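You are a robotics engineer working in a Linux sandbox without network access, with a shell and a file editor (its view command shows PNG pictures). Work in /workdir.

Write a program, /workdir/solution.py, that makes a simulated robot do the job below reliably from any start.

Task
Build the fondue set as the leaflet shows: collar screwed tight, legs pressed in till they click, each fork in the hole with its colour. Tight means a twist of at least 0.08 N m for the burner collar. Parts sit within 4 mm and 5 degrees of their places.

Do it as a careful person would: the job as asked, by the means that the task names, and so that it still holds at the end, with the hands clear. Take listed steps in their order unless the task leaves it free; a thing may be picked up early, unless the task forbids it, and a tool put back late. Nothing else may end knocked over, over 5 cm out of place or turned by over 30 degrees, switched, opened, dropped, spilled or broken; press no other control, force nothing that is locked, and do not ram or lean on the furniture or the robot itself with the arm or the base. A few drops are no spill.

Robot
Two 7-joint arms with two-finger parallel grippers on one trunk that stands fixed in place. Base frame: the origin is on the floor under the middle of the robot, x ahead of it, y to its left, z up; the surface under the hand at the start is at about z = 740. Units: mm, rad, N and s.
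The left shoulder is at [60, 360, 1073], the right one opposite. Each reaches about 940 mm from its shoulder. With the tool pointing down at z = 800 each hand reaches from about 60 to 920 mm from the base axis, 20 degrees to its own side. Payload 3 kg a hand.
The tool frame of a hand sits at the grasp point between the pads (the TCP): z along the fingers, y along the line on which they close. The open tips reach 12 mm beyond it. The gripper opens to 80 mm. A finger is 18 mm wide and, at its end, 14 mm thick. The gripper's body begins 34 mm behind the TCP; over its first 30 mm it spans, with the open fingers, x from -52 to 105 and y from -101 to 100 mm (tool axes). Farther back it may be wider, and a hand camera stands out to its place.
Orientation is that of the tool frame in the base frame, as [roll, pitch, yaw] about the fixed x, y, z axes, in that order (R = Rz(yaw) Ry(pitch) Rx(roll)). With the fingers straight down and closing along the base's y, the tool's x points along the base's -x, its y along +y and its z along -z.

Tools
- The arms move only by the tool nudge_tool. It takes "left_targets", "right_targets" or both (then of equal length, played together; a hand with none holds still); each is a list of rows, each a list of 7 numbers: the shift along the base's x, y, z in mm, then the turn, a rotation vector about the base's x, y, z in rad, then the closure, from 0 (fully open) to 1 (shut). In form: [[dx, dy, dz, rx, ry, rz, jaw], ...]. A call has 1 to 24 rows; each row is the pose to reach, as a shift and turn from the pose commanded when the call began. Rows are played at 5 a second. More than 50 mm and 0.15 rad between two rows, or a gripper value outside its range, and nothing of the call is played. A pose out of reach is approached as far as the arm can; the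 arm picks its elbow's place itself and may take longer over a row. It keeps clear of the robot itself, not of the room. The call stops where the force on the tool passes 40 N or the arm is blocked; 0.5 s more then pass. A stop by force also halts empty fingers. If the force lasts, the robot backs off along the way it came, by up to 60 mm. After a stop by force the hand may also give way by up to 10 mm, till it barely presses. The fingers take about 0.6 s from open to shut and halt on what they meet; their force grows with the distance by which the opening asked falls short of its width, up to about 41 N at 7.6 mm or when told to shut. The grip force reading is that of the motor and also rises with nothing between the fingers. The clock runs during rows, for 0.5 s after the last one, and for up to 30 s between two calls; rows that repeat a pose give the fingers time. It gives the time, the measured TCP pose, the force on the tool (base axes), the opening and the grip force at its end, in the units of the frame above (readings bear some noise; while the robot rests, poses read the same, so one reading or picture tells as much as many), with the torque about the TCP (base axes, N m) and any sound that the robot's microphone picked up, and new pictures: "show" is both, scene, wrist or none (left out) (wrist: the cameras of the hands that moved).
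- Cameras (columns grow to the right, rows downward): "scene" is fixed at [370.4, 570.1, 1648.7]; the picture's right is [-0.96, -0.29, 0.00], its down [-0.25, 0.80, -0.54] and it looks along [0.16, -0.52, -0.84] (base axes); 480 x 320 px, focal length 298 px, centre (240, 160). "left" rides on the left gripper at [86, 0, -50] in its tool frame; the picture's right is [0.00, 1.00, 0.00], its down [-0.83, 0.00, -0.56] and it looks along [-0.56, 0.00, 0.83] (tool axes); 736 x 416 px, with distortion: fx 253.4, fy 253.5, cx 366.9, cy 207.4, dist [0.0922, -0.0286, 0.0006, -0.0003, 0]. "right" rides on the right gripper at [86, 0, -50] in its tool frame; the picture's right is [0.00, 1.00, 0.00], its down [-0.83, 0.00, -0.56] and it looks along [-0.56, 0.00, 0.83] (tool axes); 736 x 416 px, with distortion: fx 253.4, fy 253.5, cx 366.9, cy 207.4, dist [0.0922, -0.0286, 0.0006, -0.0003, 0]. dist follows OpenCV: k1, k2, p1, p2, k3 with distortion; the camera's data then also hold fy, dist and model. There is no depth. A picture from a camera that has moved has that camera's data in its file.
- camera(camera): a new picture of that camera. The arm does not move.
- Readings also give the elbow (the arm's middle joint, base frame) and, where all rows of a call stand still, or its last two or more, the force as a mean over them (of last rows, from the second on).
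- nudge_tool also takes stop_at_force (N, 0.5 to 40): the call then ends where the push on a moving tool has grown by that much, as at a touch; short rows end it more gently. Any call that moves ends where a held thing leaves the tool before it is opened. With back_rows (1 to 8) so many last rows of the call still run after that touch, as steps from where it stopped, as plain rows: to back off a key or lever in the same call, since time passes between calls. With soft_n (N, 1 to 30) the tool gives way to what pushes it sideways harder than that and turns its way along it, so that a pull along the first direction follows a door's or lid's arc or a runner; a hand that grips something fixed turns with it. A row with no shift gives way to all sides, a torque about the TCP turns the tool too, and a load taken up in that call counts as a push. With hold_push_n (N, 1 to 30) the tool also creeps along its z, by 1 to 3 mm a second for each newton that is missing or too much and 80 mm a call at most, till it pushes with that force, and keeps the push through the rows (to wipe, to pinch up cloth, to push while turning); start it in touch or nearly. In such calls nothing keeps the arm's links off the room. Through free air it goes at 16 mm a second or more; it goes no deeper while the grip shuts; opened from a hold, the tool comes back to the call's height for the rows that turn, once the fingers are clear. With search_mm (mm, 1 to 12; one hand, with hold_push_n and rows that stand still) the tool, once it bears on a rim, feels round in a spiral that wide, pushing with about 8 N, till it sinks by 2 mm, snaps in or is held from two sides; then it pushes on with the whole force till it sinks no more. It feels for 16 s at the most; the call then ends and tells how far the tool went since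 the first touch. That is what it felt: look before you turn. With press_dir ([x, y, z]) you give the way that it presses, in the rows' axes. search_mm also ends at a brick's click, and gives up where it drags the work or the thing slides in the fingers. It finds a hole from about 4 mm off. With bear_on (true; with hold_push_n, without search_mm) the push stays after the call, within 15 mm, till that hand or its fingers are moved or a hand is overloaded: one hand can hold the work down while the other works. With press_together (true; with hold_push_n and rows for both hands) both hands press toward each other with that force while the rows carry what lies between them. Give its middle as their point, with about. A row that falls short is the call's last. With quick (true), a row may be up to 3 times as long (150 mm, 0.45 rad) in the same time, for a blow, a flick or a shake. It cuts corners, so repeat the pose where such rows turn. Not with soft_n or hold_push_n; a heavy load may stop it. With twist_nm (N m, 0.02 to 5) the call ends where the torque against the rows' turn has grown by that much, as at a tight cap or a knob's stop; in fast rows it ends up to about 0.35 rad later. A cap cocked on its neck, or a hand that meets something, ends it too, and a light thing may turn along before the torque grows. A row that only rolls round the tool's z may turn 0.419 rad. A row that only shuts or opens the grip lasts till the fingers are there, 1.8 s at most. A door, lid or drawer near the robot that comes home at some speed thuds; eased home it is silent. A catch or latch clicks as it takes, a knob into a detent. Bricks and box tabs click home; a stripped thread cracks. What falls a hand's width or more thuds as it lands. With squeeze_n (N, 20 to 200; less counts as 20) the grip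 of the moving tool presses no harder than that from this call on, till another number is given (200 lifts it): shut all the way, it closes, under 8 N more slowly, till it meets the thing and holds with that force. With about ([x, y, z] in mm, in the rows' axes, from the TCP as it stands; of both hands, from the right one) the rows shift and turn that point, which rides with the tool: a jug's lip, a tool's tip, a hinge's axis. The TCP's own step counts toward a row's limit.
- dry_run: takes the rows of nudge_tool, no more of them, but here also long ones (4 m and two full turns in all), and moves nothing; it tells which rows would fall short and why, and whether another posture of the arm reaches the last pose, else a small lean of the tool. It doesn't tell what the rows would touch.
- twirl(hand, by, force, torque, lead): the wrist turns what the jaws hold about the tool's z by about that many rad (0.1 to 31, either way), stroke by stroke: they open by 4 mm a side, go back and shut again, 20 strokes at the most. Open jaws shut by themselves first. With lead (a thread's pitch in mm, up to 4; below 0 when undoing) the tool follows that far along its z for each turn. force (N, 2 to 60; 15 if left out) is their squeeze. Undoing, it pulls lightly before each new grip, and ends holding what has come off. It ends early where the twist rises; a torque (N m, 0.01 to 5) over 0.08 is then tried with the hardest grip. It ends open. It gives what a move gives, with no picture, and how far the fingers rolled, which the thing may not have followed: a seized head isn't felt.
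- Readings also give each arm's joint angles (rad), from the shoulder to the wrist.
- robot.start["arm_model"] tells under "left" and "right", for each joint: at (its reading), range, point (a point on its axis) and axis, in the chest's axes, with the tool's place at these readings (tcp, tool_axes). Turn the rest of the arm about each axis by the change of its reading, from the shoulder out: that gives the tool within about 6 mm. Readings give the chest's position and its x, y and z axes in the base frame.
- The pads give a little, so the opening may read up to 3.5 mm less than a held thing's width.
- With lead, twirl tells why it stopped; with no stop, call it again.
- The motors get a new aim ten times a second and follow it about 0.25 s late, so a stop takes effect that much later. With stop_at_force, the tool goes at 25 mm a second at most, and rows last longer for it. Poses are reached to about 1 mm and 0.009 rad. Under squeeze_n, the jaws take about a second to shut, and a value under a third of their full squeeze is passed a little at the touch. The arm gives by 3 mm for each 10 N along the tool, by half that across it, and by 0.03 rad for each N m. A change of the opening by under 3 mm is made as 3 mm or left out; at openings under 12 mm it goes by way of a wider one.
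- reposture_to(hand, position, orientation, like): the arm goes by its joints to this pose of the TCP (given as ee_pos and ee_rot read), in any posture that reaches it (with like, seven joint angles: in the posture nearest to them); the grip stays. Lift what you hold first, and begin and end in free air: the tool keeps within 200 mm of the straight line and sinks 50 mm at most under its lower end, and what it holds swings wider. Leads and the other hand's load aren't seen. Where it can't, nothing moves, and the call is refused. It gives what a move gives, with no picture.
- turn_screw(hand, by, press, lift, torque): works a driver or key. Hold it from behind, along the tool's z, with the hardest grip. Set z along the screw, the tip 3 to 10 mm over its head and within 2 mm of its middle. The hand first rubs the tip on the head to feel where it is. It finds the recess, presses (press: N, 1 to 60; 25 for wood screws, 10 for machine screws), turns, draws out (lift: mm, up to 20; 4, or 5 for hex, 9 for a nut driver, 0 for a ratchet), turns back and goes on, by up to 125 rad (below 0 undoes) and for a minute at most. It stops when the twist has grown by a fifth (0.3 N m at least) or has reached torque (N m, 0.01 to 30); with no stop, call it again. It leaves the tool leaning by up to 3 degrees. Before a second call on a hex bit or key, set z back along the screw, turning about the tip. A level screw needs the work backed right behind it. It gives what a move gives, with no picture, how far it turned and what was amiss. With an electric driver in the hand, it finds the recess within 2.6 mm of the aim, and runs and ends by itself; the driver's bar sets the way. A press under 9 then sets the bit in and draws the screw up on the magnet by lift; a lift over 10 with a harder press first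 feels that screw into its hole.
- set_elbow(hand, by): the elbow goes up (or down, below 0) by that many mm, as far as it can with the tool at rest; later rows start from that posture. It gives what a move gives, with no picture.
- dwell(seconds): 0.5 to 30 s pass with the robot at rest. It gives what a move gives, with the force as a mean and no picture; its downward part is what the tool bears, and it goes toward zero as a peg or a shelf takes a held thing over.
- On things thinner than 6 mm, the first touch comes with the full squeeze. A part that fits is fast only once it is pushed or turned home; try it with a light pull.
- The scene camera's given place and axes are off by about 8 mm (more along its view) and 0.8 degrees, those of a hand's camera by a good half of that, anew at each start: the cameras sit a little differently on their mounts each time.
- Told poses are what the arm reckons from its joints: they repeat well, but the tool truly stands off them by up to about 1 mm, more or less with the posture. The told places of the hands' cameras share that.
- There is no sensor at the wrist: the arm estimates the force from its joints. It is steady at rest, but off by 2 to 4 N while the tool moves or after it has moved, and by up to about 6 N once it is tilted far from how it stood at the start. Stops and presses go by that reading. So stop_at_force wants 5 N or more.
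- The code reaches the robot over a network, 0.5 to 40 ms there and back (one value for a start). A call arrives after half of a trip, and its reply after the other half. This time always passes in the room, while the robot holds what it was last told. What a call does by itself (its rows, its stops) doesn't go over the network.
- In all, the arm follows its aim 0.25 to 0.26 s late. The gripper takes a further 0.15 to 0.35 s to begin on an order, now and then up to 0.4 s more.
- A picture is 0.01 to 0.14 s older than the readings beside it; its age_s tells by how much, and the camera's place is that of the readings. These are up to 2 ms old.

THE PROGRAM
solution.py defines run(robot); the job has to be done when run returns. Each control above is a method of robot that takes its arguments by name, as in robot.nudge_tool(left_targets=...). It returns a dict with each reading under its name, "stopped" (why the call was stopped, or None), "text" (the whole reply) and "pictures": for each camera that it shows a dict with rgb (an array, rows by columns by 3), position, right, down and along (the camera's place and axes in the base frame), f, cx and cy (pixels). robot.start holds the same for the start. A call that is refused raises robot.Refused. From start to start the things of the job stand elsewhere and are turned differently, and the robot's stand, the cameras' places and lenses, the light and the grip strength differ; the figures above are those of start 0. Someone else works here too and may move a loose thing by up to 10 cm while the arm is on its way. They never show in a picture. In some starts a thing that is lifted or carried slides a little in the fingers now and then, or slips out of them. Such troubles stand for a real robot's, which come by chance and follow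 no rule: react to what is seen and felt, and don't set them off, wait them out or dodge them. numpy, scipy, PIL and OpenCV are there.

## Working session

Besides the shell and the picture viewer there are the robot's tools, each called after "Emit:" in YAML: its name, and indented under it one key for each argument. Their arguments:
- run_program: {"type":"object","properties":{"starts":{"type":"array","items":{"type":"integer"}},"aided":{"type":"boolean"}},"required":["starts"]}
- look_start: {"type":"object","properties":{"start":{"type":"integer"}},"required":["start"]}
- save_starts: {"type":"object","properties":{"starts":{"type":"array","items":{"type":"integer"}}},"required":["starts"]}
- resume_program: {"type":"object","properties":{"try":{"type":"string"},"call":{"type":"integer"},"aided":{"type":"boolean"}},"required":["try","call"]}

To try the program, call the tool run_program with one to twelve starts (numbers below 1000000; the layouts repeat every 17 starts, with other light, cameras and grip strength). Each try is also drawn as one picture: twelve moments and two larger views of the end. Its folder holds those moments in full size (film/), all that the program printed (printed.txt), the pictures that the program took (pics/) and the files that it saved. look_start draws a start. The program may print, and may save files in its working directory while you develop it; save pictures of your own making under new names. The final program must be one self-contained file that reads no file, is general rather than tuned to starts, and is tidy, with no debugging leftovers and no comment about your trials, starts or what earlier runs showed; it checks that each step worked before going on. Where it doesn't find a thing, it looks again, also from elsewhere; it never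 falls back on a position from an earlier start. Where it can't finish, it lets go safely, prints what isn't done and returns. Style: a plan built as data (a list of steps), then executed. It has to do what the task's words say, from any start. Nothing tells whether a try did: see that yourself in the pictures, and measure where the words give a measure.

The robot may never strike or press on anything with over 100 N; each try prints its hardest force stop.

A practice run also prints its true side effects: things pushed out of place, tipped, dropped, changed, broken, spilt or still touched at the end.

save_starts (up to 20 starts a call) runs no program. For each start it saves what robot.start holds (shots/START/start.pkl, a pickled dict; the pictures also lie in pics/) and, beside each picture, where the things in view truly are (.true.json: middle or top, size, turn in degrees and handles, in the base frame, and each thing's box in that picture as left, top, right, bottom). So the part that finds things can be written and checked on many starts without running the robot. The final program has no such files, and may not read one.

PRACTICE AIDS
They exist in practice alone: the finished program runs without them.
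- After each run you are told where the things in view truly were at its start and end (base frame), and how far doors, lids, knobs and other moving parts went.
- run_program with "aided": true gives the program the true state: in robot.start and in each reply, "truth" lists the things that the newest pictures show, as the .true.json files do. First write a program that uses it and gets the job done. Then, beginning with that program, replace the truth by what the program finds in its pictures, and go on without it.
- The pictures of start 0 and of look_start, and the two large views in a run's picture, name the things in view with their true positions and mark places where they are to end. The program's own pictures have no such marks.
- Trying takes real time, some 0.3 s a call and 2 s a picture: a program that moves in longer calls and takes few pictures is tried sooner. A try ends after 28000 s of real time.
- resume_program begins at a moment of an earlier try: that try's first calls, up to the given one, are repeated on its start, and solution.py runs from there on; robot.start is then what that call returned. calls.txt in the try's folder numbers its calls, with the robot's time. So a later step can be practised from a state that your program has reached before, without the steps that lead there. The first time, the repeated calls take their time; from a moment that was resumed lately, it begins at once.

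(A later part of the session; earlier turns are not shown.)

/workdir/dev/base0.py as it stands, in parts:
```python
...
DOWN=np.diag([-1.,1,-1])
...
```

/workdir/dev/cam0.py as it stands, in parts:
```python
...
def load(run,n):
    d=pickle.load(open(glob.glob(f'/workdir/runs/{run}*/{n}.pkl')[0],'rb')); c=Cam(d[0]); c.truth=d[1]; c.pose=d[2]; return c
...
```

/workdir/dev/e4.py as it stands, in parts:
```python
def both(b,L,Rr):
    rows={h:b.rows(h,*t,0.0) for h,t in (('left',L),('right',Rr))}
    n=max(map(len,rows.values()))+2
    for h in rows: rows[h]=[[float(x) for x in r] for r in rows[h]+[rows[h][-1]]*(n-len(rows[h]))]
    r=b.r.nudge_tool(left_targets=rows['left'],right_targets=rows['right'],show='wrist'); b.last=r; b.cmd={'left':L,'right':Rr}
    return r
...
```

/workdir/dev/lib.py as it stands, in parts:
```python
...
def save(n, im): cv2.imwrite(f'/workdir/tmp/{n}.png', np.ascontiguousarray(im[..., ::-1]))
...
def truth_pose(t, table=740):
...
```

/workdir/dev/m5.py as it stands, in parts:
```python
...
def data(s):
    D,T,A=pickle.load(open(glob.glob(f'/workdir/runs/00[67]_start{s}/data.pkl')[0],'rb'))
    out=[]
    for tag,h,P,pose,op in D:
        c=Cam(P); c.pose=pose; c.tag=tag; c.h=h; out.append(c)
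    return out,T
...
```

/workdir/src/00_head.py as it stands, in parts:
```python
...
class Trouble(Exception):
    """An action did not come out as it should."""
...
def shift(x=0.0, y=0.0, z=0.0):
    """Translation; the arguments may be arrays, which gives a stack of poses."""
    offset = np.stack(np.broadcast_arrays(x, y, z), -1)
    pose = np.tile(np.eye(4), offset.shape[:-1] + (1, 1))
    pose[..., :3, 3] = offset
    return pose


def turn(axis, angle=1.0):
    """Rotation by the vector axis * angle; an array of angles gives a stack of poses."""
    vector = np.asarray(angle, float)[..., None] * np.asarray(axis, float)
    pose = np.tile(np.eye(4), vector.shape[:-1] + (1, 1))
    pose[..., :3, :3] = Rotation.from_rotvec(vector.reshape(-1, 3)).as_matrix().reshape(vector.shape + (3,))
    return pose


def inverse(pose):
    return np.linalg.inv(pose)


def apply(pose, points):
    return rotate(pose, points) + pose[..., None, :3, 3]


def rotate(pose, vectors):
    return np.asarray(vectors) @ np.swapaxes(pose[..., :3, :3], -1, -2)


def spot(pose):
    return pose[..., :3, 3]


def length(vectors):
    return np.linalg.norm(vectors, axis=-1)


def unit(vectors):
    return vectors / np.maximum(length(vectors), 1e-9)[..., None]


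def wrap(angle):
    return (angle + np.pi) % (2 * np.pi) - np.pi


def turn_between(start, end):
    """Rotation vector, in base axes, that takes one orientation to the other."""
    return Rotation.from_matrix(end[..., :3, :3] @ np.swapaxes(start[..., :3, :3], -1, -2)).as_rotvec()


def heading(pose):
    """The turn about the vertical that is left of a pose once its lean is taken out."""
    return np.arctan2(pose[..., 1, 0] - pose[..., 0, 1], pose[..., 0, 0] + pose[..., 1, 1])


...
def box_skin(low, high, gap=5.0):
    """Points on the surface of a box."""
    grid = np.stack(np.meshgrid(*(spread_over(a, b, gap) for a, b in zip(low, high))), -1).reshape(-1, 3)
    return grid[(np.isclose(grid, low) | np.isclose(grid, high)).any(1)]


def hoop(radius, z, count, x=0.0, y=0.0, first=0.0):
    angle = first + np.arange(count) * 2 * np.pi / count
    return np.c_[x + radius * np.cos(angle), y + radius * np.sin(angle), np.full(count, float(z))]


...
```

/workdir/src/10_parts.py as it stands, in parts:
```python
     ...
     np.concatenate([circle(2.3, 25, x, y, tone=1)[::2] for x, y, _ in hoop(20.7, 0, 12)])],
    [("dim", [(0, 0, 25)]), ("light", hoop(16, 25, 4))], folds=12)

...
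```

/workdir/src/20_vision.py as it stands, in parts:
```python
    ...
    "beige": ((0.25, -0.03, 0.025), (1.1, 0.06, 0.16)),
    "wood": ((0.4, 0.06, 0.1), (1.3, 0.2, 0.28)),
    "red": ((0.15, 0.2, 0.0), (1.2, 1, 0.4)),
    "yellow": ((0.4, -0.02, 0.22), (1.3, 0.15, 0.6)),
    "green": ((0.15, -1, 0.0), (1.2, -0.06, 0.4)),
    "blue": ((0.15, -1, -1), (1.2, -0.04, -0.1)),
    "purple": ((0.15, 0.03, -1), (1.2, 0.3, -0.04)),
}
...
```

View /workdir/tmp/a.png

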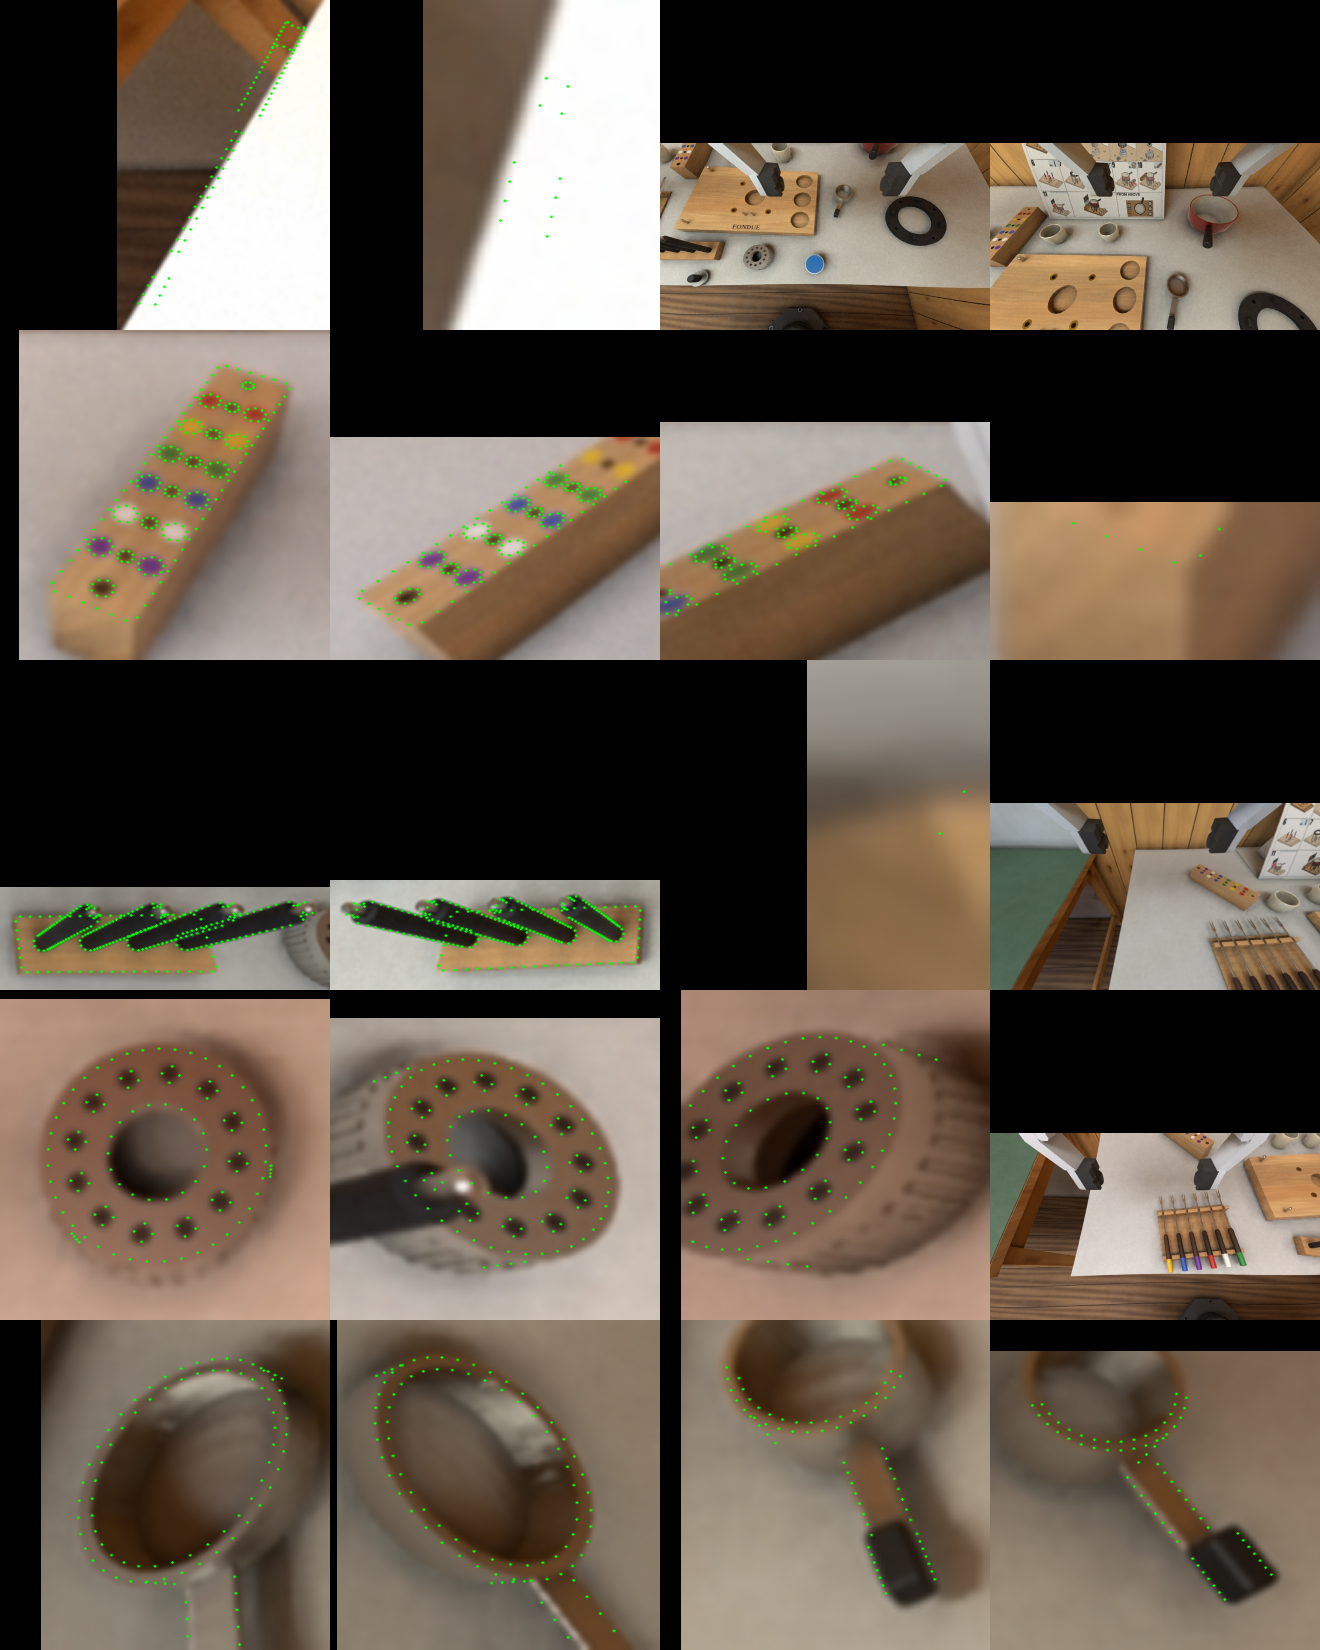

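```bash
cd /workdir; python3 - <<'E'
p='src/20_vision.py'; s=open(p).read()
s=s.replace('"red": ((0.15, 0.2, 0.0), (1.2, 1, 0.4))','"red": ((0.15, 0.27, 0.0), (1.2, 1, 0.36))').replace('"blue": ((0.15, -1, -1), (1.2, -0.04, -0.1))','"blue": ((0.15, -1, -1), (1.2, 0.0, -0.1))').replace('"purple": ((0.15, 0.03, -1)','"purple": ((0.15, 0.07, -1)')
s=s.replace('"wood": ((0.4, 0.06, 0.1)','"wood": ((0.35, 0.06, 0.1)')
open(p,'w').write(s)
p='src/10_parts.py'; s=open(p).read()
s=s.replace('[("dim", [(0, 0, 25)]), ("light", hoop(16, 25, 4))], folds=12)','[("dim", [(0, 0, 25)]), ("light", hoop(16, 25, 4))], folds=12)')
open(p,'w').write(s)
E
cd dev; cat > v3.py <<'E'
from meas import *
print([k for k in pickle.load(open('../shots/0/start.pkl','rb'))])
ims=[]
for n in ['g0','g1','g2','g3','g4','g5']:
    c=load('005',n); ims.append(c.rgb[::-1,::-1][:,100:636])
save('a',np.vstack([np.hstack(ims[i:i+3]) for i in (0,3)]))
E
python3 v3.py; grep -n "g{\|g4" -B6 -A3 ../runs/005_start0/solution.py | tail -30
```

```text
['stopped', 'text', 't', 'left_ee_pos', 'left_ee_rot', 'left_ft_force', 'left_moment', 'left_opening', 'left_gripper_force', 'left_joint angles', 'left_elbow', 'right_ee_pos', 'right_ee_rot', 'right_ft_force', 'right_moment', 'right_opening', 'right_gripper_force', 'right_joint angles', 'right_elbow', 'chest position', 'chest axes', 'pictures', 'arm_model']
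56-    b.move('left',[560,90,1000],DOWN); b.move('left')
57-    b.move('right',[560,-250,1050],Rz(1.57)@DOWN)
58-    look(b,'right','g0',[540,90,1080],300,-0.97,1.57)
59-    b.move('left',R=Rz(-1.57)@DOWN); look(b,'right','g1',[560,90,1080],300,-0.97,1.57)
60-    b.move('left',R=Rz(1.57)@DOWN); look(b,'right','g2',[560,90,1080],300,-0.97,1.57)
61-    look(b,'right','g3',[560,90,1010],170,-0.97,1.57)
62:    b.move('left',jaw=1.0); b.move('left'); look(b,'right','g4',[560,90,1010],170,-0.97,1.57); b.snap('left','g4own')
63-    print(b.last['text'])
64-    look(b,'right','g1',[560,90,1080],300,-0.97,1.57)
65-    b.move('left',R=DOWN); look(b,'right','g5',[560,90,1010],200,-0.97,1.57)
```

View /workdir/tmp/a.png

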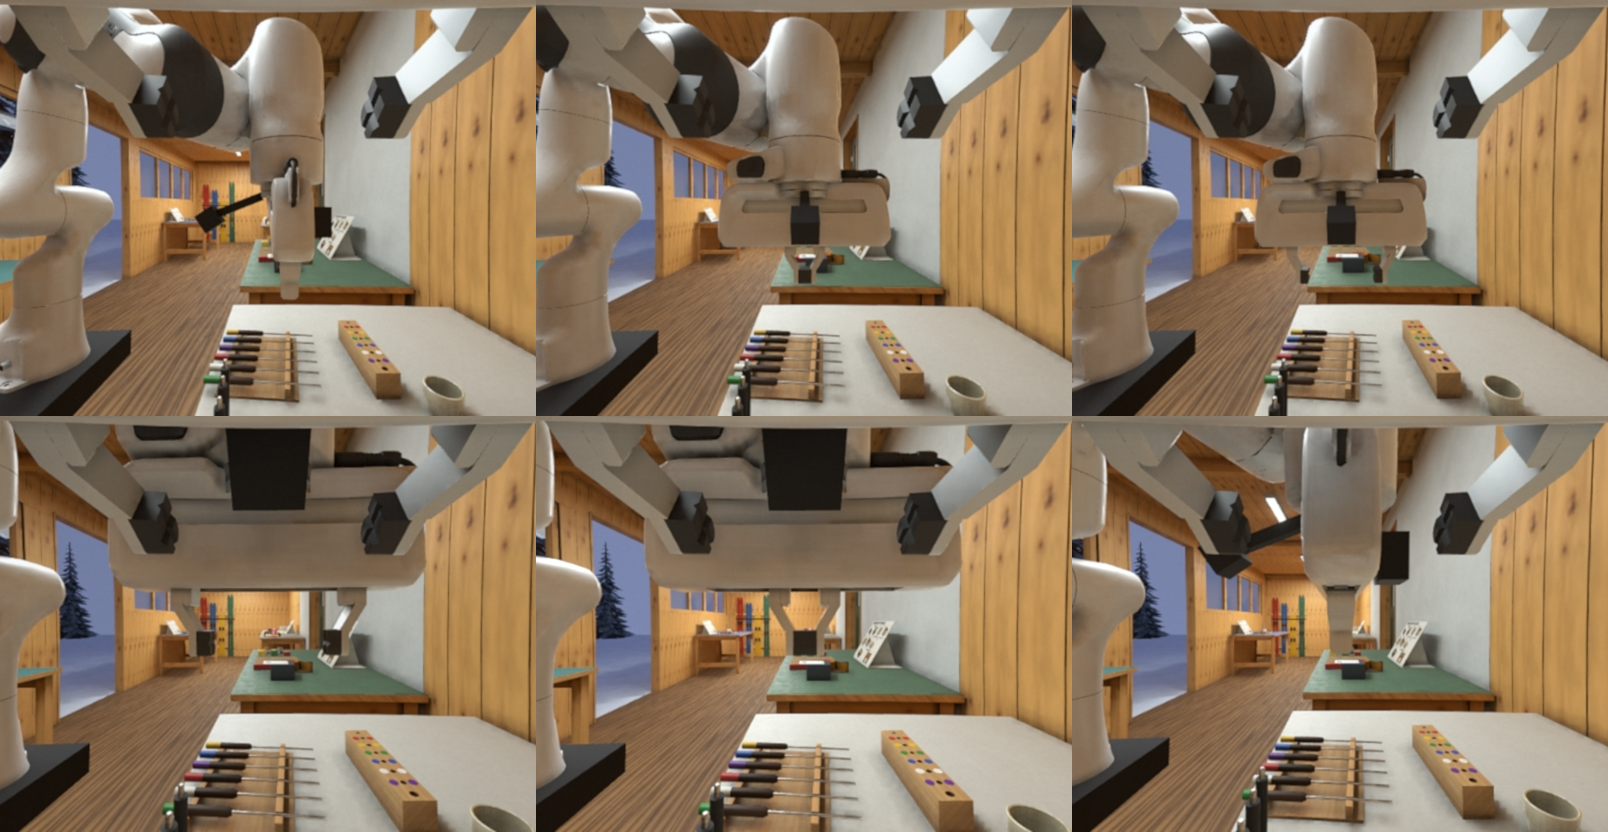

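```bash
cd /workdir; cat > src/30_arm.py <<'E'


# ---------------------------------------------------------------------------------------------- arms

FULL_OPENING = 80.0
FINGER = np.concatenate([box_skin((-10, 0, -6), (10, 13, 12), 4), box_skin((-10, 3, -20), (10, 20, -6), 6),
                         box_skin((-11, 9, -34), (11, 25, -20), 6)])
PALM = np.concatenate([
    box_skin((-21, -101, -107), (21, 101, -34), 7), box_skin((-22, -95, -140), (22, 95, -107), 12),
    box_skin((-52, -16, -80), (-21, 16, -36), 6), box_skin((73, -15, -78), (107, 15, -48), 6),
    np.concatenate([box_skin((x, -5, -112 + x / 2), (x + 10, 5, -96 + x / 2)) for x in range(21, 72, 10)])])
LINK_RADII = np.array([48, 50, 55, 55, 62, 70, 70, 65, 65, 65, 65, 65], float)
BALL = unit(box_skin((-1, -1, -1), (1, 1, 1), 0.25))


def hand_skin(opening):
    finger = FINGER + (0, opening / 2, 0)
    return np.r_[finger, finger * (1, -1, 1), PALM]


class Arm:
    """One arm: its readings, its kinematics and the calls that move it."""

    def __init__(self, robot, name, readings):
        self.robot, self.name, self.readings = robot, name, readings
        model = robot.start["arm_model"][name]
        chest = shift(*robot.start["chest position"])
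        chest[:3, :3] = np.transpose(robot.start["chest axes"])
        self.points, self.axes = apply(chest, model["point"]), unit(rotate(chest, model["axis"]))
        self.zero, (self.low, self.high) = np.array(model["at"], float), np.transpose(model["range"])
        self.tool_at_zero = chest @ shift(*model["tcp"])
        self.tool_at_zero[:3, :3] = Rotation.from_matrix(chest[:3, :3] @ np.transpose(model["tool_axes"])).as_matrix()
        self.shoulder = self.points[0]
        self.side = np.sign(self.shoulder[1])
        picture = robot.start["pictures"][name]
        camera = shift(*picture["position"])
        camera[:3, :3] = Rotation.from_matrix(np.transpose([picture[key] for key in ("right", "down", "along")])).as_matrix()
        self.mount = inverse(self.pose) @ camera
        self.jaw = 0.0
        self.held = self.grip = None        # the thing in the hand, and the tool's pose in that thing's frame

    def reading(self, key):
        return np.array(self.readings[f"{self.name}_{key}"], float)

    @property
    def pose(self):
        pose = shift(*self.reading("ee_pos"))
        pose[:3, :3] = Rotation.from_euler("xyz", self.reading("ee_rot")).as_matrix()
        return pose

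    @property
    def joints(self):
        return self.reading("joint angles")

    @property
    def opening(self):
        return float(self.reading("opening"))

    def chain(self, joints):
        """For a stack of postures: a point on each joint's axis, the axes, and the tool's pose."""
        motion, points, axes = np.eye(4), [], []
        for point, axis, angles in zip(self.points, self.axes, (joints - self.zero).T):
            motion = motion @ shift(*point) @ turn(axis, angles) @ shift(*-point)
            points.append(apply(motion, [point])[:, 0])
            axes.append(rotate(motion, [axis])[:, 0])
        return np.stack(points, 1), np.stack(axes, 1), motion @ self.tool_at_zero

    def links(self, joints):
        """Centres of the balls (LINK_RADII) that stand for the arm behind the gripper."""
        points, _, tool = self.chain(joints)
        wrist, elbow = points[:, 5], points[:, 3]
        balls = [spot(tool) - back * tool[:, :3, 2] for back in (155, 190, 225)]
        balls += [(balls[1] + wrist) / 2] + [wrist + share * (elbow - wrist) for share in (0, 0.2, 0.4, 0.6, 0.8, 1)]
        return np.stack(balls + [elbow + share * (self.shoulder - elbow) for share in (0.3, 0.6)], 1)

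    def skin(self):
        balls = self.links(self.joints[None])[0, :, None] + LINK_RADII[:, None, None] * BALL
        return np.r_[apply(self.pose, hand_skin(self.opening)), balls.reshape(-1, 3)]

    def solve(self, poses, joints=None):
        """Postures for a stack of tool poses, and how far each stays from the arm's limits (below 0: out of reach)."""
        fresh = joints is None
        if fresh:
            away = spot(poses) - 150 * poses[:, :3, 2] - self.shoulder
            joints = np.tile([0.0, 0.2, 0.0, 1.9, 0.0, 1.0, 0.0], (len(poses), 1))
            joints[:, 0] = np.arctan2(away[:, 1], away[:, 0]) * self.axes[0, 2]
            tool = self.chain(joints)[2]
            joints[:, 6] += heading(inverse(tool) @ poses) * np.sign(self.axes[6] @ self.tool_at_zero[:3, 2])
        low, high = self.low.copy(), self.high.copy()
        low[3], low[6], high[6] = 0.5, -np.inf, np.inf
        for _ in range(22 if fresh else 10):
            points, axes, tool = self.chain(joints)
            miss = np.c_[(spot(poses) - spot(tool)) / 300, turn_between(tool, poses)][..., None]
            jacobian = np.concatenate([np.cross(axes, spot(tool)[:, None] - points) / 300, axes], -1).swapaxes(1, 2)
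            ease = (-0.3 * fresh * joints * (0, 0, 1, 0, 0.3, 0, 0))[..., None]
            gram = jacobian @ jacobian.swapaxes(1, 2) + 1e-3 * np.eye(6)
            step = (ease + jacobian.swapaxes(1, 2) @ np.linalg.solve(gram, miss - jacobian @ ease))[..., 0]
            joints = np.clip(joints + step / np.maximum(1, length(step) / 0.6)[:, None], low, high)
        if fresh:
            middle = (self.low[6] + self.high[6]) / 2
            joints[:, 6] = middle + wrap(joints[:, 6] - middle)
        low[6], high[6] = self.low[6], self.high[6]
        leeway = np.minimum(joints - low, high - joints).min(1)
        return joints, np.where(length(miss[..., 0]) < 0.01, leeway, -1)

    def rows(self, poses, jaw=None):
        start = self.pose
        closure = np.full(len(poses), self.jaw if jaw is None else jaw)
        return np.c_[spot(poses) - spot(start), turn_between(start, poses), closure].tolist()

    def call(self, control, **arguments):
        reply = getattr(self.robot, control)(**arguments)
        self.readings.update(reply)
        if self.held:
            self.held.pose = self.pose @ inverse(self.grip)
        return reply

    def play(self, poses, **options):
        """Moves through the poses, one row each; returns the reply of the last call made."""
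        for some in np.array_split(poses, -(-len(poses) // 21)):
            reply = self.call("nudge_tool", **{f"{self.name}_targets": self.rows(some)}, **options)
            if reply["stopped"]:
                break
        return reply

    def follow(self, poses):
        """Moves through free air and makes sure that the hand has arrived."""
        reply = self.play(np.r_[poses, poses[-1:]])
        if reply["stopped"]:
            raise Trouble(f"the {self.name} arm was stopped: {reply['stopped']}")
        if length(spot(self.pose) - spot(poses[-1])) > 6 or length(turn_between(self.pose, poses[-1])) > 0.05:
            raise Trouble(f"the {self.name} arm fell short")

    def move(self, goal, pace=25.0):
        self.follow(glide(self.pose, goal, pace))

    def feel(self, goal, force):
        """Moves slowly toward the goal; tells whether something was met."""
        return bool(self.play(glide(self.pose, goal, 4.0, eased=False), stop_at_force=force)["stopped"])

    def set_opening(self, opening):
        self.jaw = float(np.clip(1 - opening / FULL_OPENING, 0, 1))
        return self.call("nudge_tool", **{f"{self.name}_targets": [[0, 0, 0, 0, 0, 0, self.jaw]] * 3})


def paced(distance, angle, pace, eased=True):
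    """Shares of a way, one for each row, such that no row is longer than pace."""
    count = int(np.ceil(max(distance / pace, angle / (0.0025 * max(pace, 20))) * (1.5 if eased else 1))) or 1
    shares = np.arange(1, count + 1) / count
    return shares ** 2 * (3 - 2 * shares) if eased else shares


def glide(start, goal, pace, eased=True):
    """Rows along the straight line between two poses."""
    offset, rotation = spot(goal) - spot(start), turn_between(start, goal)
    shares = paced(length(offset), length(rotation), pace, eased)
    return shift(*(spot(start) + shares[:, None] * offset).T) @ turn(rotation, shares) @ shift(*-spot(start)) @ start
E
cat > dev/t7.py <<'E'
from lib import *
class R: pass
r=R(); r.start=pickle.load(open('../shots/0/start.pkl','rb'))
for n in('left','right'):
    a=Arm(r,n,dict(r.start)); print(a.mount, len(hand_skin(80)), len(a.skin()))
    print(a.chain(a.joints[None])[2][0]-a.pose)
    P=np.array([shift(x,a.side*y,z)@turn(Z,yaw)@turn(Y,-t)@DOWN@turn(Z,fl) for x,y,z,yaw,t,fl in [(470,200,1086,0,0,0),(667,0,780,0,0,0),(850,360,780,0,0,0),(880,360,780,0,0,0),(880,100,780,0,.6,np.pi),(400,360,760,0,.78,np.pi),(350,360,760,0,.78,np.pi),(600,115,1000,0,.78,0),(400,-20,900,-a.side*.7,.6,0),(600,0,800,1.5,.5,0),(600,0,800,-1.5,.5,0),(600,0,800,1.5,-.5,0)]])
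    t=time.time(); q,l=a.solve(P); print(time.time()-t); print(np.c_[q,l])
    t=time.time(); q,l=a.solve(np.tile(P,(100,1,1))); print(time.time()-t)
E
cd dev; python3 t7.py
```

```text
[[ -0.    -0.83  -0.56  86.2 ]
 [  1.    -0.    -0.    -0.1 ]
 [  0.    -0.56   0.83 -51.2 ]
 [  0.     0.     0.     1.  ]] 2596 7228
[[ 0.    0.   -0.   -0.16]
 [ 0.   -0.    0.   -0.69]
 [ 0.    0.    0.   -0.34]
 [ 0.    0.    0.    0.  ]]
0.03310275077819824
[[ 0.37 -0.34 -0.    2.39  0.    1.09  0.37  0.65]
 [ 0.53  0.88 -0.    1.52 -0.    0.75  0.54  0.85]
 [-0.    1.23 -0.    0.84 -0.    1.07 -0.    0.34]
 [-0.    1.5  -0.    0.5   0.    1.29 -0.   -1.  ]
 [ 0.39  1.28 -0.14  0.98 -0.24  0.34 -2.55  0.45]
 [-0.    0.72  0.    3.04 -0.   -0.58 -3.14 -1.  ]
 [-0.    0.81 -0.    3.04 -0.   -0.58 -3.14 -1.  ]
 [ 0.41  0.09 -0.04  2.29 -1.5   0.26  1.77  0.31]
 [ 1.15  0.19 -0.19  2.67  0.37 -0.32 -0.11  0.25]
 [ 0.76  0.84 -0.09  1.51 -0.37  1.13 -3.88 -0.23]
 [ 0.29  0.68  0.29  1.95  0.75  0.34 -1.69  0.92]
 [ 0.32  0.68  0.24  1.91  0.74  0.46  1.34  0.73]]
0.18211650848388672
[[ -0.    -0.83  -0.56  86.5 ]
 [  1.     0.    -0.    -0.33]
 [  0.    -0.56   0.83 -49.4 ]
 [  0.     0.     0.     1.  ]] 2596 7228
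[[ 0.    0.   -0.   -0.39]
 [ 0.   -0.   -0.   -0.51]
 [ 0.   -0.    0.   -0.12]
 [ 0.    0.    0.    0.  ]]
0.02033233642578125
[[ 0.37 -0.34  0.    2.39  0.    1.09  0.37  0.65]
 [ 0.54  0.88  0.    1.51  0.    0.75  0.54  0.85]
 [ 0.    1.24  0.    0.83  0.    1.07  0.    0.33]
 [ 0.    1.33  0.    0.6  -0.    1.22  0.   -1.  ]
 [ 0.39  1.28 -0.14  0.98 -0.24  0.34 -2.55  0.45]
 [ 0.    0.73 -0.    3.04  0.   -0.58 -3.14 -1.  ]
 [ 0.    0.81  0.    3.04  0.   -0.58 -3.14 -1.  ]
 [ 0.41  0.09 -0.04  2.28 -1.5   0.26  1.77  0.31]
 [ 1.15  0.19 -0.19  2.67  0.37 -0.32 -0.11  0.25]
 [ 0.29  0.68  0.29  1.95  0.75  0.34 -1.69  0.92]
 [ 0.76  0.84 -0.09  1.51 -0.37  1.13 -3.88 -0.23]
 [ 0.74  0.87 -0.08  1.44 -0.32  1.2  -0.65  0.86]]
0.18467426300048828
```

```bash
cd /workdir/dev; cat > t8.py <<'E'
from lib import *
class R: pass
r=R(); r.start=pickle.load(open('../shots/0/start.pkl','rb'))
A={n:Arm(r,n,dict(r.start)) for n in('left','right')}
taus=np.radians([0,10,20,30,40,50])
for s in range(17):
    T=pickle.load(open(glob.glob(f'/workdir/runs/00[67]_start{s}/data.pkl')[0],'rb'))[1]; TP=[truth_pose(t) for t in T]
    B=[p for k,p in TP if k is BOARD][0]; F={k.name.split()[0]:p for k,p in TP if k in FORKS.values()}
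    out=f'{s:2} B{spot(B)[:2].round()} cap{apply(F["green"],[(0,0,200)])[0,:2].round()}..{apply(F["yellow"],[(0,0,200)])[0,:2].round()}'
    for n,a in A.items():
        ok=[];ok2=[]
        for c,p in F.items():
            base=shift(*apply(p,[(0,0,200)])[0])@turn(Z,np.arctan2(-p[1,2],-p[0,2]))
            P=base@turn(Y,-taus)@DOWN@turn(Z,np.pi)
            ok.append(a.solve(P)[1]>0.08)
            G=np.array([B@shift(RAIL_HOLES[c],145,z)@turn(Z,az)@turn(Y,-(np.pi/2-taus))@DOWN for z in (205,255) for az in (-.3,0,.3)])
            l=a.solve(G.reshape(-1,4,4))[1].reshape(2,3,-1)>0.08; ok2.append(l.all(0).any(0))
        ok=np.array(ok);ok2=np.array(ok2)
        out+=f' {n[0]} pick {ok.sum(0)} put {ok2.sum(0)} both {(ok&ok2).any(1).sum()}'
    print(out)
E
python3 t8.py
```

```text
 0 B[667. -30.] cap[434. 258.]..[448. 428.] l pick [6 6 1 0 0 1] put [6 0 0 0 5 6] both 6 r pick [3 3 4 4 4 4] put [2 0 4 4 6 6] both 4
 1 B[560.   9.] cap[476. 286.]..[498. 454.] l pick [6 5 6 0 0 1] put [6 5 0 0 1 6] both 6 r pick [1 2 2 2 2 2] put [0 0 0 1 6 6] both 2
 2 B[661.   8.] cap[532. 323.]..[580. 487.] l pick [4 2 3 0 0 2] put [6 5 0 0 5 6] both 6 r pick [0 0 0 0 0 0] put [3 2 3 5 6 6] both 0
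 3 B[ 663. -200.] cap[557.  69.]..[543. 238.] l pick [6 6 6 5 2 2] put [2 1 0 4 6 6] both 6 r pick [6 6 6 6 6 6] put [6 1 1 0 6 6] both 6
 4 B[ 656. -109.] cap[507. 173.]..[436. 327.] l pick [6 6 6 6 6 6] put [1 2 1 1 5 6] both 6 r pick [6 6 6 6 6 6] put [3 2 0 4 6 6] both 6
 5 B[651.   9.] cap[524. 285.]..[515. 455.] l pick [6 6 6 0 0 0] put [5 5 0 0 5 6] both 5 r pick [1 1 2 2 3 3] put [0 1 2 4 6 6] both 3
 6 B[663. -64.] cap[511. 148.]..[499. 318.] l pick [6 6 6 2 0 3] put [6 2 2 0 5 6] both 6 r pick [5 6 6 6 6 6] put [2 1 0 4 6 6] both 6
 7 B[667.   7.] cap[550. 320.]..[553. 490.] l pick [6 6 6 1 0 0] put [5 4 0 1 6 6] both 5 r pick [0 0 0 1 1 1] put [0 2 2 5 6 6] both 1
 8 B[ 663. -150.] cap[449. 134.]..[437. 303.] l pick [6 6 5 3 5 5] put [2 2 0 2 6 6] both 6 r pick [6 6 6 6 6 6] put [2 2 0 2 6 6] both 6
 9 B[544.  10.] cap[388. 257.]..[368. 426.] l pick [6 2 0 2 2 2] put [6 5 0 0 1 6] both 6 r pick [4 4 5 5 5 5] put [0 0 0 0 6 6] both 5
10 B[557.  45.] cap[454. 318.]..[466. 488.] l pick [6 5 5 0 1 2] put [6 6 0 0 0 6] both 6 r pick [1 1 2 2 2 2] put [0 0 0 2 6 6] both 2
11 B[660. -94.] cap[495. 174.]..[473. 343.] l pick [6 6 6 1 3 4] put [6 1 1 0 6 6] both 6 r pick [5 6 6 6 6 6] put [3 1 0 4 6 6] both 6
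12 B[622. -16.] cap[422. 284.]..[472. 446.] l pick [4 4 1 2 3 4] put [6 6 0 0 4 6] both 6 r pick [2 2 3 3 2 2] put [3 1 1 2 6 6] both 2
13 B[671. -86.] cap[453. 192.]..[436. 361.] l pick [6 6 4 1 3 4] put [2 2 0 0 5 6] both 5 r pick [5 6 6 6 6 6] put [1 1 0 5 6 6] both 6
14 B[632. -62.] cap[446. 248.]..[493. 412.] l pick [6 5 5 0 2 3] put [6 0 0 0 4 6] both 6 r pick [3 3 3 3 3 3] put [4 0 2 2 6 6] both 3
15 B[ 661. -134.] cap[456. 155.]..[451. 325.] l pick [6 6 5 0 3 4] put [2 2 0 2 5 6] both 5 r pick [6 6 6 6 6 6] put [2 2 0 2 6 6] both 6
16 B[ 641. -102.] cap[486. 197.]..[507. 366.] l pick [6 6 6 0 0 0] put [6 2 2 0 5 6] both 6 r pick [4 4 4 5 5 5] put [3 3 0 3 5 6] both 5
```

```bash
cd /workdir/dev; cat > t9.py <<'E'
from lib import *
class R: pass
r=R(); r.start=pickle.load(open('../shots/0/start.pkl','rb'))
a=Arm(r,'left',dict(r.start))
taus=np.radians([0,10,20,30,40,50,60])
for x,y in((520,300),(440,400)):
    P=shift(x,y,760)@turn(Y,-taus)@DOWN@turn(Z,np.pi)
    q,l=a.solve(P); print(np.c_[q,l,length(spot(a.chain(q)[2])-spot(P))])
P=shift(650,150,1000)@turn(Y,-(np.pi/2-taus))@DOWN
q,l=a.solve(P); print(np.c_[q,l,length(spot(a.chain(q)[2])-spot(P))])
E
python3 t9.py
```

```text
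[[  0.13   0.44   0.     2.47   0.     0.22  -3.01   0.56   0.  ]
 [  0.19   0.46  -0.06   2.56  -0.02  -0.05  -2.97   0.47   0.  ]
 [  0.26   0.51  -0.09   2.62   0.05  -0.34  -3.01   0.24   0.  ]
 [  0.27   0.6   -0.09   2.65   0.1   -0.58  -3.02  -1.    12.2 ]
 [  0.35   0.7   -0.13   2.69   0.11  -0.58  -2.97  -1.    77.19]
 [  0.5    0.79  -0.24   2.75   0.15  -0.58  -2.85  -1.   140.47]
 [  0.86   0.96  -0.45   2.8    0.26  -0.58  -2.55  -1.   190.13]]
[[ -0.11   0.34   0.     2.73   0.     0.08  -3.25   0.31   0.  ]
 [ -0.17   0.38   0.04   2.8   -0.03  -0.22  -3.24   0.23   0.  ]
 [ -0.18   0.47   0.04   2.85  -0.07  -0.53  -3.23   0.05   0.  ]
 [ -0.23   0.58   0.06   2.89  -0.08  -0.58  -3.26  -1.    59.81]
 [ -0.32   0.67   0.11   2.95  -0.1   -0.58  -3.33  -1.   129.95]
 [ -0.51   0.75   0.2    3.04  -0.18  -0.58  -3.46  -1.   196.19]
 [ -0.81   0.91   0.28   3.04  -0.34  -0.58  -3.72  -1.   226.51]]
[[ 0.5   0.22 -0.05  2.35 -2.61  1.06 -3.41  0.24  0.05]
 [ 0.44  0.18 -0.02  2.3  -2.55  0.81 -3.49  0.15  0.06]
 [ 0.38  0.17 -0.    2.23 -2.44  0.57 -3.63  0.02  0.07]
 [ 0.32  0.18  0.01  2.17 -2.22  0.36 -3.86 -0.21  0.08]
 [ 0.31  0.19 -0.04  2.15 -1.8   0.21  1.99  0.08  0.09]
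 [ 0.38  0.18 -0.11  2.21 -1.13  0.17  1.35  0.73  0.06]
 [ 0.39  0.17 -0.07  2.22 -0.54  0.3   0.8   0.82  0.02]]
```

```bash
cd /workdir; python3 - <<'E'
p='src/30_arm.py'; s=open(p).read()
a=s.index('    def solve(self'); b=s.index('    def rows(self')
s=s[:a]+'''    def track(self, poses, joints, rounds=10):
        """Postures near the given ones for a stack of tool poses, and their leeway to the joints' limits (< 0: out of reach)."""
        low, high = np.maximum(self.low, [-9, -9, -9, 0.5, -9, -9, -9]), self.high
        for k in range(rounds):
            points, axes, tool = self.chain(joints)
            miss = np.c_[(spot(poses) - spot(tool)) / 300, turn_between(tool, poses)][..., None]
            jacobian = np.concatenate([np.cross(axes, spot(tool)[:, None] - points) / 300, axes], -1).swapaxes(1, 2)
            ease = 0.5 * (np.exp((low - joints) / 0.3) - np.exp((joints - high) / 0.3)) - joints * (0, 0, 0.25, 0, 0.02, 0, 0)
            ease = (np.clip(ease, -0.3, 0.3) * (k < rounds - 4))[..., None]
            gram = jacobian @ jacobian.swapaxes(1, 2) + 1e-3 * np.eye(6)
            step = (ease + jacobian.swapaxes(1, 2) @ np.linalg.solve(gram, miss - jacobian @ ease))[..., 0]
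            joints = np.clip(joints + step / np.maximum(1, length(step) / 0.6)[:, None], low - 0.3, high + 0.3)
        return joints, np.where(length(miss[..., 0]) < 0.01, np.minimum(joints - low, high - joints).min(1), -1)

    def solve(self, poses):
        """The easiest posture for each of a stack of tool poses, and its leeway."""
        away = spot(poses) - 150 * poses[:, :3, 2] - self.shoulder
        best, leeway = np.zeros((len(poses), 7)), np.full(len(poses), -2.0)
        for roll in (0.0, 1.5, -1.5):
            todo = np.flatnonzero((leeway < 0.3) & (length(away) < 800) & ((roll == 0) | (poses[:, 2, 2] > -0.9)))
            if not len(todo):
                continue
            joints = np.tile([0.0, 0.2, 0.0, 1.9, roll, 0.9, (self.low[6] + self.high[6]) / 2], (len(todo), 1))
            joints[:, 0] = np.arctan2(away[todo, 1], away[todo, 0]) * self.axes[0, 2]
            joints[:, 6] += heading(inverse(self.chain(joints)[2]) @ poses[todo]) * np.sign(self.axes[6] @ self.tool_at_zero[:3, 2])
            joints, found = self.track(poses[todo], joints, 20)
            better = found > leeway[todo] + 0.1
            best[todo[better]], leeway[todo[better]] = joints[better], found[better]
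        return best, leeway

'''+s[b:]
open(p,'w').write(s)
E
cat > dev/build.sh <<'E'
#!/bin/bash
# usage: build.sh [extra dev files...]
cd /workdir; cat src/*.py "$@" > solution.py; python3 -m py_compile solution.py && wc -l solution.py
E
chmod +x dev/build.sh
cat > dev/e5.py <<'E'
import pickle, time
np.set_printoptions(precision=2, suppress=True, linewidth=200)
def run(robot):
    rd=dict(robot.start); L,R=Arm(robot,'left',rd),Arm(robot,'right',rd)
    def go(a,P,name):
        q,l=a.solve(P[None]); q0=a.joints
        sh=paced(length(spot(P)-spot(a.pose)),np.abs(q[0]-q0).max()*1.3,40)
        qs=q0+sh[:,None]*(q[0]-q0); path=a.chain(qs)[2]; path[:,:3,3]=spot(a.pose)+sh[:,None]*(spot(P)-spot(a.pose))
        qq,ll=a.track(path,qs); t0=rd['t']
        try: r=a.play(np.r_[path,path[-1:]])
        except robot.Refused as e: print('refused',e); return
        print(name,'want',q[0],l,'pathleeway %.2f'%ll.min(),'rows',len(sh),'t %.1f'%(rd['t']-t0),'\n     got',a.joints,'err',spot(a.pose)-spot(P),turn_between(a.pose,P)*100,r['stopped'],'REACH' if 'reach' in r['text'] else '')
    R.move(shift(380,-480,1080)@DOWN)
    go(L,shift(480,320,960)@DOWN,'down')
    go(L,shift(480,320,960)@DOWN@turn(Z,np.pi),'flip')
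    go(L,shift(600,130,1060)@turn(Z,-.6)@turn(Y,-np.pi/2)@DOWN,'horiz cam down')
    go(L,shift(600,130,1020)@turn(Z,-.6)@turn(Y,-np.pi/2)@DOWN,'  lower')
    go(L,shift(480,320,960)@DOWN,'down')
    go(L,shift(600,130,1060)@turn(Z,-.6)@turn(Y,-np.pi/2)@DOWN@turn(Z,np.pi),'horiz cam up')
    go(L,shift(600,130,1060)@turn(Z,0)@turn(Y,-np.pi/2)@DOWN@turn(Z,np.pi),'horiz cam up az0')
    go(L,shift(480,320,960)@DOWN,'down')
    go(L,shift(480,320,960)@turn(Y,-.35)@DOWN@turn(Z,np.pi),'flip20')
    go(L,shift(600,130,1060)@turn(Z,-.5)@turn(Y,-1.22)@DOWN,'70 cam down')
    go(L,shift(480,320,960)@DOWN,'down')
    for like in ([0.2,0.1,0.0,2.3,0,0.9,0.2],[0.9,0.3,-0.8,2.3,0.3,0.9,0.2]):
        P=shift(480,320,1000)@DOWN; t0=rd['t']
        r=L.call('reposture_to',hand='left',position=spot(P).tolist(),orientation=Rotation.from_matrix(P[:3,:3]).as_euler('xyz').tolist(),like=like); print('repost',L.joints,rd['t']-t0)
        L.move(shift(520,320,1000)@DOWN); print('  then',L.joints); L.move(shift(420,320,1000)@DOWN); print('  then',L.joints)
    go(L,shift(560,90,1000)@turn(Z,-1.57)@DOWN,'show')
    cam=shift(560,-130,1060)@turn(Z,1.57)@turn(Y,-.97)@DOWN@shift(*-spot(R.mount)); go(R,cam,'look')
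    robot.camera(camera='right')
    print(r['text'])
E
dev/build.sh dev/e5.py; cd dev; python3 t8.py | cut -c1-6,40-
```

```text
783 solution.py
 0 B[628.] l pick [6 6 1 3 1 1] put [0 4 0 6 6 6] both 5 r pick [2 3 3 3 3 3] put [0 0 6 6 6 6] both 3
 1 B[554.] l pick [6 6 6 6 2 2] put [0 0 2 2 2 6] both 4 r pick [1 1 2 2 2 2] put [0 0 6 6 6 6] both 2
 2 B[687.] l pick [6 6 6 6 6 5] put [0 1 5 6 5 6] both 6 r pick [0 0 0 0 0 0] put [3 4 6 6 6 6] both 0
 3 B[  238.] l pick [6 6 6 6 6 6] put [0 6 3 6 6 6] both 6 r pick [6 6 6 6 6 6] put [0 0 6 4 6 6] both 6
 4 B[  327.] l pick [6 6 6 6 6 6] put [0 0 6 5 6 6] both 6 r pick [5 6 6 6 6 6] put [0 6 6 6 6 6] both 6
 5 B[655.] l pick [6 6 6 6 1 0] put [0 0 6 5 5 6] both 6 r pick [0 1 1 2 2 2] put [0 6 6 6 6 6] both 2
 6 B[618.] l pick [6 6 6 6 5 4] put [0 0 6 3 6 6] both 6 r pick [5 5 6 6 6 6] put [0 6 3 6 6 6] both 6
 7 B[690.] l pick [6 6 6 6 3 1] put [0 1 6 6 6 6] both 6 r pick [0 0 0 0 0 0] put [0 6 6 6 6 6] both 0
 8 B[  303.] l pick [6 6 5 6 5 5] put [0 3 6 6 6 6] both 6 r pick [6 6 6 6 6 6] put [0 2 6 6 6 6] both 6
 9 B[526.] l pick [6 2 0 2 2 2] put [0 0 2 2 1 6] both 2 r pick [3 4 4 4 5 5] put [0 0 6 5 6 6] both 5
10 B[588.] l pick [6 6 4 4 2 2] put [0 0 3 1 1 6] both 4 r pick [0 1 1 1 1 1] put [0 6 6 6 6 6] both 1
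11 B[643.] l pick [6 6 6 6 5 4] put [0 0 6 4 6 6] both 6 r pick [4 5 5 6 6 6] put [0 6 4 6 6 6] both 6
12 B[646.] l pick [6 6 3 5 4 4] put [0 1 4 5 5 6] both 5 r pick [2 2 2 2 2 2] put [0 3 6 6 6 6] both 2
13 B[661.] l pick [6 6 4 5 4 4] put [0 0 6 6 6 6] both 5 r pick [4 5 5 6 6 6] put [0 6 5 6 6 6] both 6
14 B[612.] l pick [6 6 6 5 3 3] put [0 4 1 5 6 6] both 5 r pick [2 3 3 3 3 3] put [0 0 6 6 6 6] both 3
15 B[  325.] l pick [6 6 5 6 4 4] put [0 2 6 6 6 6] both 6 r pick [5 6 6 6 6 6] put [0 2 6 6 6 6] both 6
16 B[  366.] l pick [6 6 6 6 1 0] put [0 0 6 4 6 6] both 6 r pick [3 4 4 4 4 4] put [0 6 5 6 6 6] both 4
```

Emit:
run_program:
  starts: [0]

```text
start 0: the program ran to its end; ended at 169 s after 44 calls; force stops 0; side effects: none; picture: runs/008_start0/film.png
truly, at the start (base frame, mm): fondue board middle [667.0, -30.0, 761.0], turned -89.0 degrees; burner bowl middle [495.0, -261.0, 753.0], turned -99.0 degrees; fuel cup middle [461.0, -187.0, 756.0], turned -175.0 degrees; snuffer middle [471.0, -9.0, 753.0], turned -75.0 degrees; pot ring middle [518.0, -458.0, 748.0], turned -22.0 degrees; cheese pot middle [766.0, -388.0, 778.0], turned 90.0 degrees; fork rail middle [745.0, 340.0, 762.0], turned -177.0 degrees; red dipping fork middle [531.0, 318.0, 760.0], turned -95.0 degrees; yellow dipping fork middle [540.0, 420.0, 760.0], turned -95.0 degrees; green dipping fork middle [526.0, 250.0, 760.0], turned -95.0 degrees; blue dipping fork middle [537.0, 386.0, 760.0], turned -95.0 degrees; white dipping fork middle [529.0, 284.0, 760.0], turned -95.0 degrees; purple dipping fork middle [534.0, 352.0, 760.0], turned -95.0 degrees; pickle bowl middle [826.0, 214.0, 761.0], turned -136.0 degrees; pickle bowl middle [846.0,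 87.0, 761.0], turned 131.0 degrees; pickle bowl middle [839.0, -168.0, 761.0], turned -43.0 degrees
truly, at the end (base frame, mm): fondue board middle [667.0, -30.0, 761.0], turned -89.0 degrees; burner bowl middle [495.0, -261.0, 753.0], turned -99.0 degrees; fuel cup middle [461.0, -187.0, 756.0], turned -175.0 degrees; snuffer middle [471.0, -9.0, 753.0], turned -75.0 degrees; cheese pot middle [766.0, -388.0, 778.0], turned 90.0 degrees; fork rail middle [745.0, 340.0, 762.0], turned -177.0 degrees; red dipping fork middle [531.0, 318.0, 760.0], turned -95.0 degrees; yellow dipping fork middle [540.0, 420.0, 760.0], turned -95.0 degrees; green dipping fork middle [526.0, 250.0, 760.0], turned -95.0 degrees; blue dipping fork middle [537.0, 386.0, 760.0], turned -95.0 degrees; white dipping fork middle [529.0, 284.0, 760.0], turned -95.0 degrees; purple dipping fork middle [534.0, 352.0, 760.0], turned -95.0 degrees; pickle bowl middle [826.0, 214.0, 761.0], turned -136.0 degrees; pickle bowl middle [846.0, 87.0, 761.0], turned 131.0 degrees; pickle bowl middle [839.0, -168.0, 761.0], turned -43.0 degrees; burner collar middle [474.0, -108.0, 752.0], turned 62.0 degrees
28  2.48  2.81  0.91  0.2 ] err [ 0.1  1.1 -1. ] [ 0.02 -0.01  0.24] None 
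horiz cam up az0 want [ 0.53 -0.    0.    2.47 -2.49  1.   -0.39] [0.37] pathleeway 0.06 rows 104 t 23.6 
     got [ 0.89 -0.   -0.36  2.47 -2.5   1.   -0.38] err [ 0.3  0.5 -0.2] [0.17 0.06 0.16] None 
down want [ 0.09 -0.2   0.    2.62  0.    0.73  0.09] [0.42] pathleeway 0.37 rows 49 t 11.6 
     got [ 0.81 -0.27 -0.73  2.61 -0.27  0.75  0.29] err [ 0.2 -0.1  0.8] [-0.56  0.3   1.06] None 
flip20 want [ 0.16 -0.29 -0.09  2.85 -0.2   0.24 -2.89] [0.19] pathleeway 0.19 rows 62 t 14.3 
     got [ 1.08 -0.56 -1.13  2.75 -1.13  0.53 -2.24] err [ 0.   0.2 -0.1] [ 0.52  0.6  -0.51] None 
70 cam down want [ 0.37 -0.03  0.04  2.29  2.88  0.35 -2.93] [-0.02] pathleeway -0.02 rows 79 t 19.1 
     got [ 1.91 -1.46 -1.51  2.42 -2.55  0.74  1.24] err [-0.2  0.1 -0.6] [-0.48  0.03 -0.22] None 
down want [ 0.09 -0.2   0.    2.62  0.    0.73  0.09] [0.42] pathleeway 0.29 rows 50 t 11.8 
     got [ 1.59 -1.35 -1.35  2.5  -1.26  1.52  0.96] err [-0.5  0.6 -0.4] [-0.66  0.3  -0.06] None 
repost [ 0.14 -0.28 -0.05  2.58 -0.02  0.84  0.11] 3.0999999999999943
  then [ 0.14 -0.16 -0.06  2.45 -0.01  0.85  0.09]
  then [ 0.14 -0.48 -0.03  2.75 -0.02  0.88  0.13]
repost [ 0.39 -0.29 -0.3   2.57 -0.12  0.85  0.18] 1.200000000000017
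  then [ 0.4  -0.17 -0.31  2.45 -0.07  0.85  0.13]
  then [ 0.35 -0.49 -0.25  2.75 -0.15  0.88  0.23]
show want [ 0.49  0.14  0.    2.09 -0.    0.92 -1.08] [0.95] pathleeway 0.29 rows 26 t 6.5 
     got [ 0.65  0.14 -0.15  2.09  0.03  0.92 -1.09] err [ 0.2  0.3 -0.8] [-0.2  -0.16  0.06] None 
look want [ 0.36  0.    0.02  2.15  1.2   0.97 -1.92] [0.88] pathleeway 0.37 rows 34 t 8.0 
     got [ 0.88  0.01 -0.5   2.15  1.19  0.97 -1.92] err [ 0.06  0.15 -0.53] [ 0.3  -0.43 -0.38] None 
t: 150.9
left_ee_pos: [479.9, 319.7, 1000.3]
left_ee_rot: [3.138, 0.002, -3.142]
left_ft_force: [-0.2, 1.8, 0.7]
left_moment: [-0.25, 0.06, 0.02]
left_opening: 79.9
left_gripper_force: 0.1
left_joint angles: [0.393, -0.295, -0.297, 2.574, -0.117, 0.852, 0.185]
left_elbow: [54.1, 388.1, 1398.0]
right_ee_pos: [379.9, -479.5, 1080.1]
right_ee_rot: [-3.142, 0.0, -3.141]
right_ft_force: [-1.1, -1.6, -0.1]
right_moment: [0.01, -0.15, 0.05]
right_opening: 79.9
right_gripper_force: 0.1
right_joint angles: [-0.084, -0.684, -0.248, 2.663, -0.171, 1.154, -0.208]
right_elbow: [-79.0, -368.9, 1368.0]
chest position: [0.0, -0.1, 1073.1]
chest axes: [[1.0, -0.0001, 0.0], [0.0001, 1.0, -0.0001], [0.0, 0.0001, 1.0]]
```

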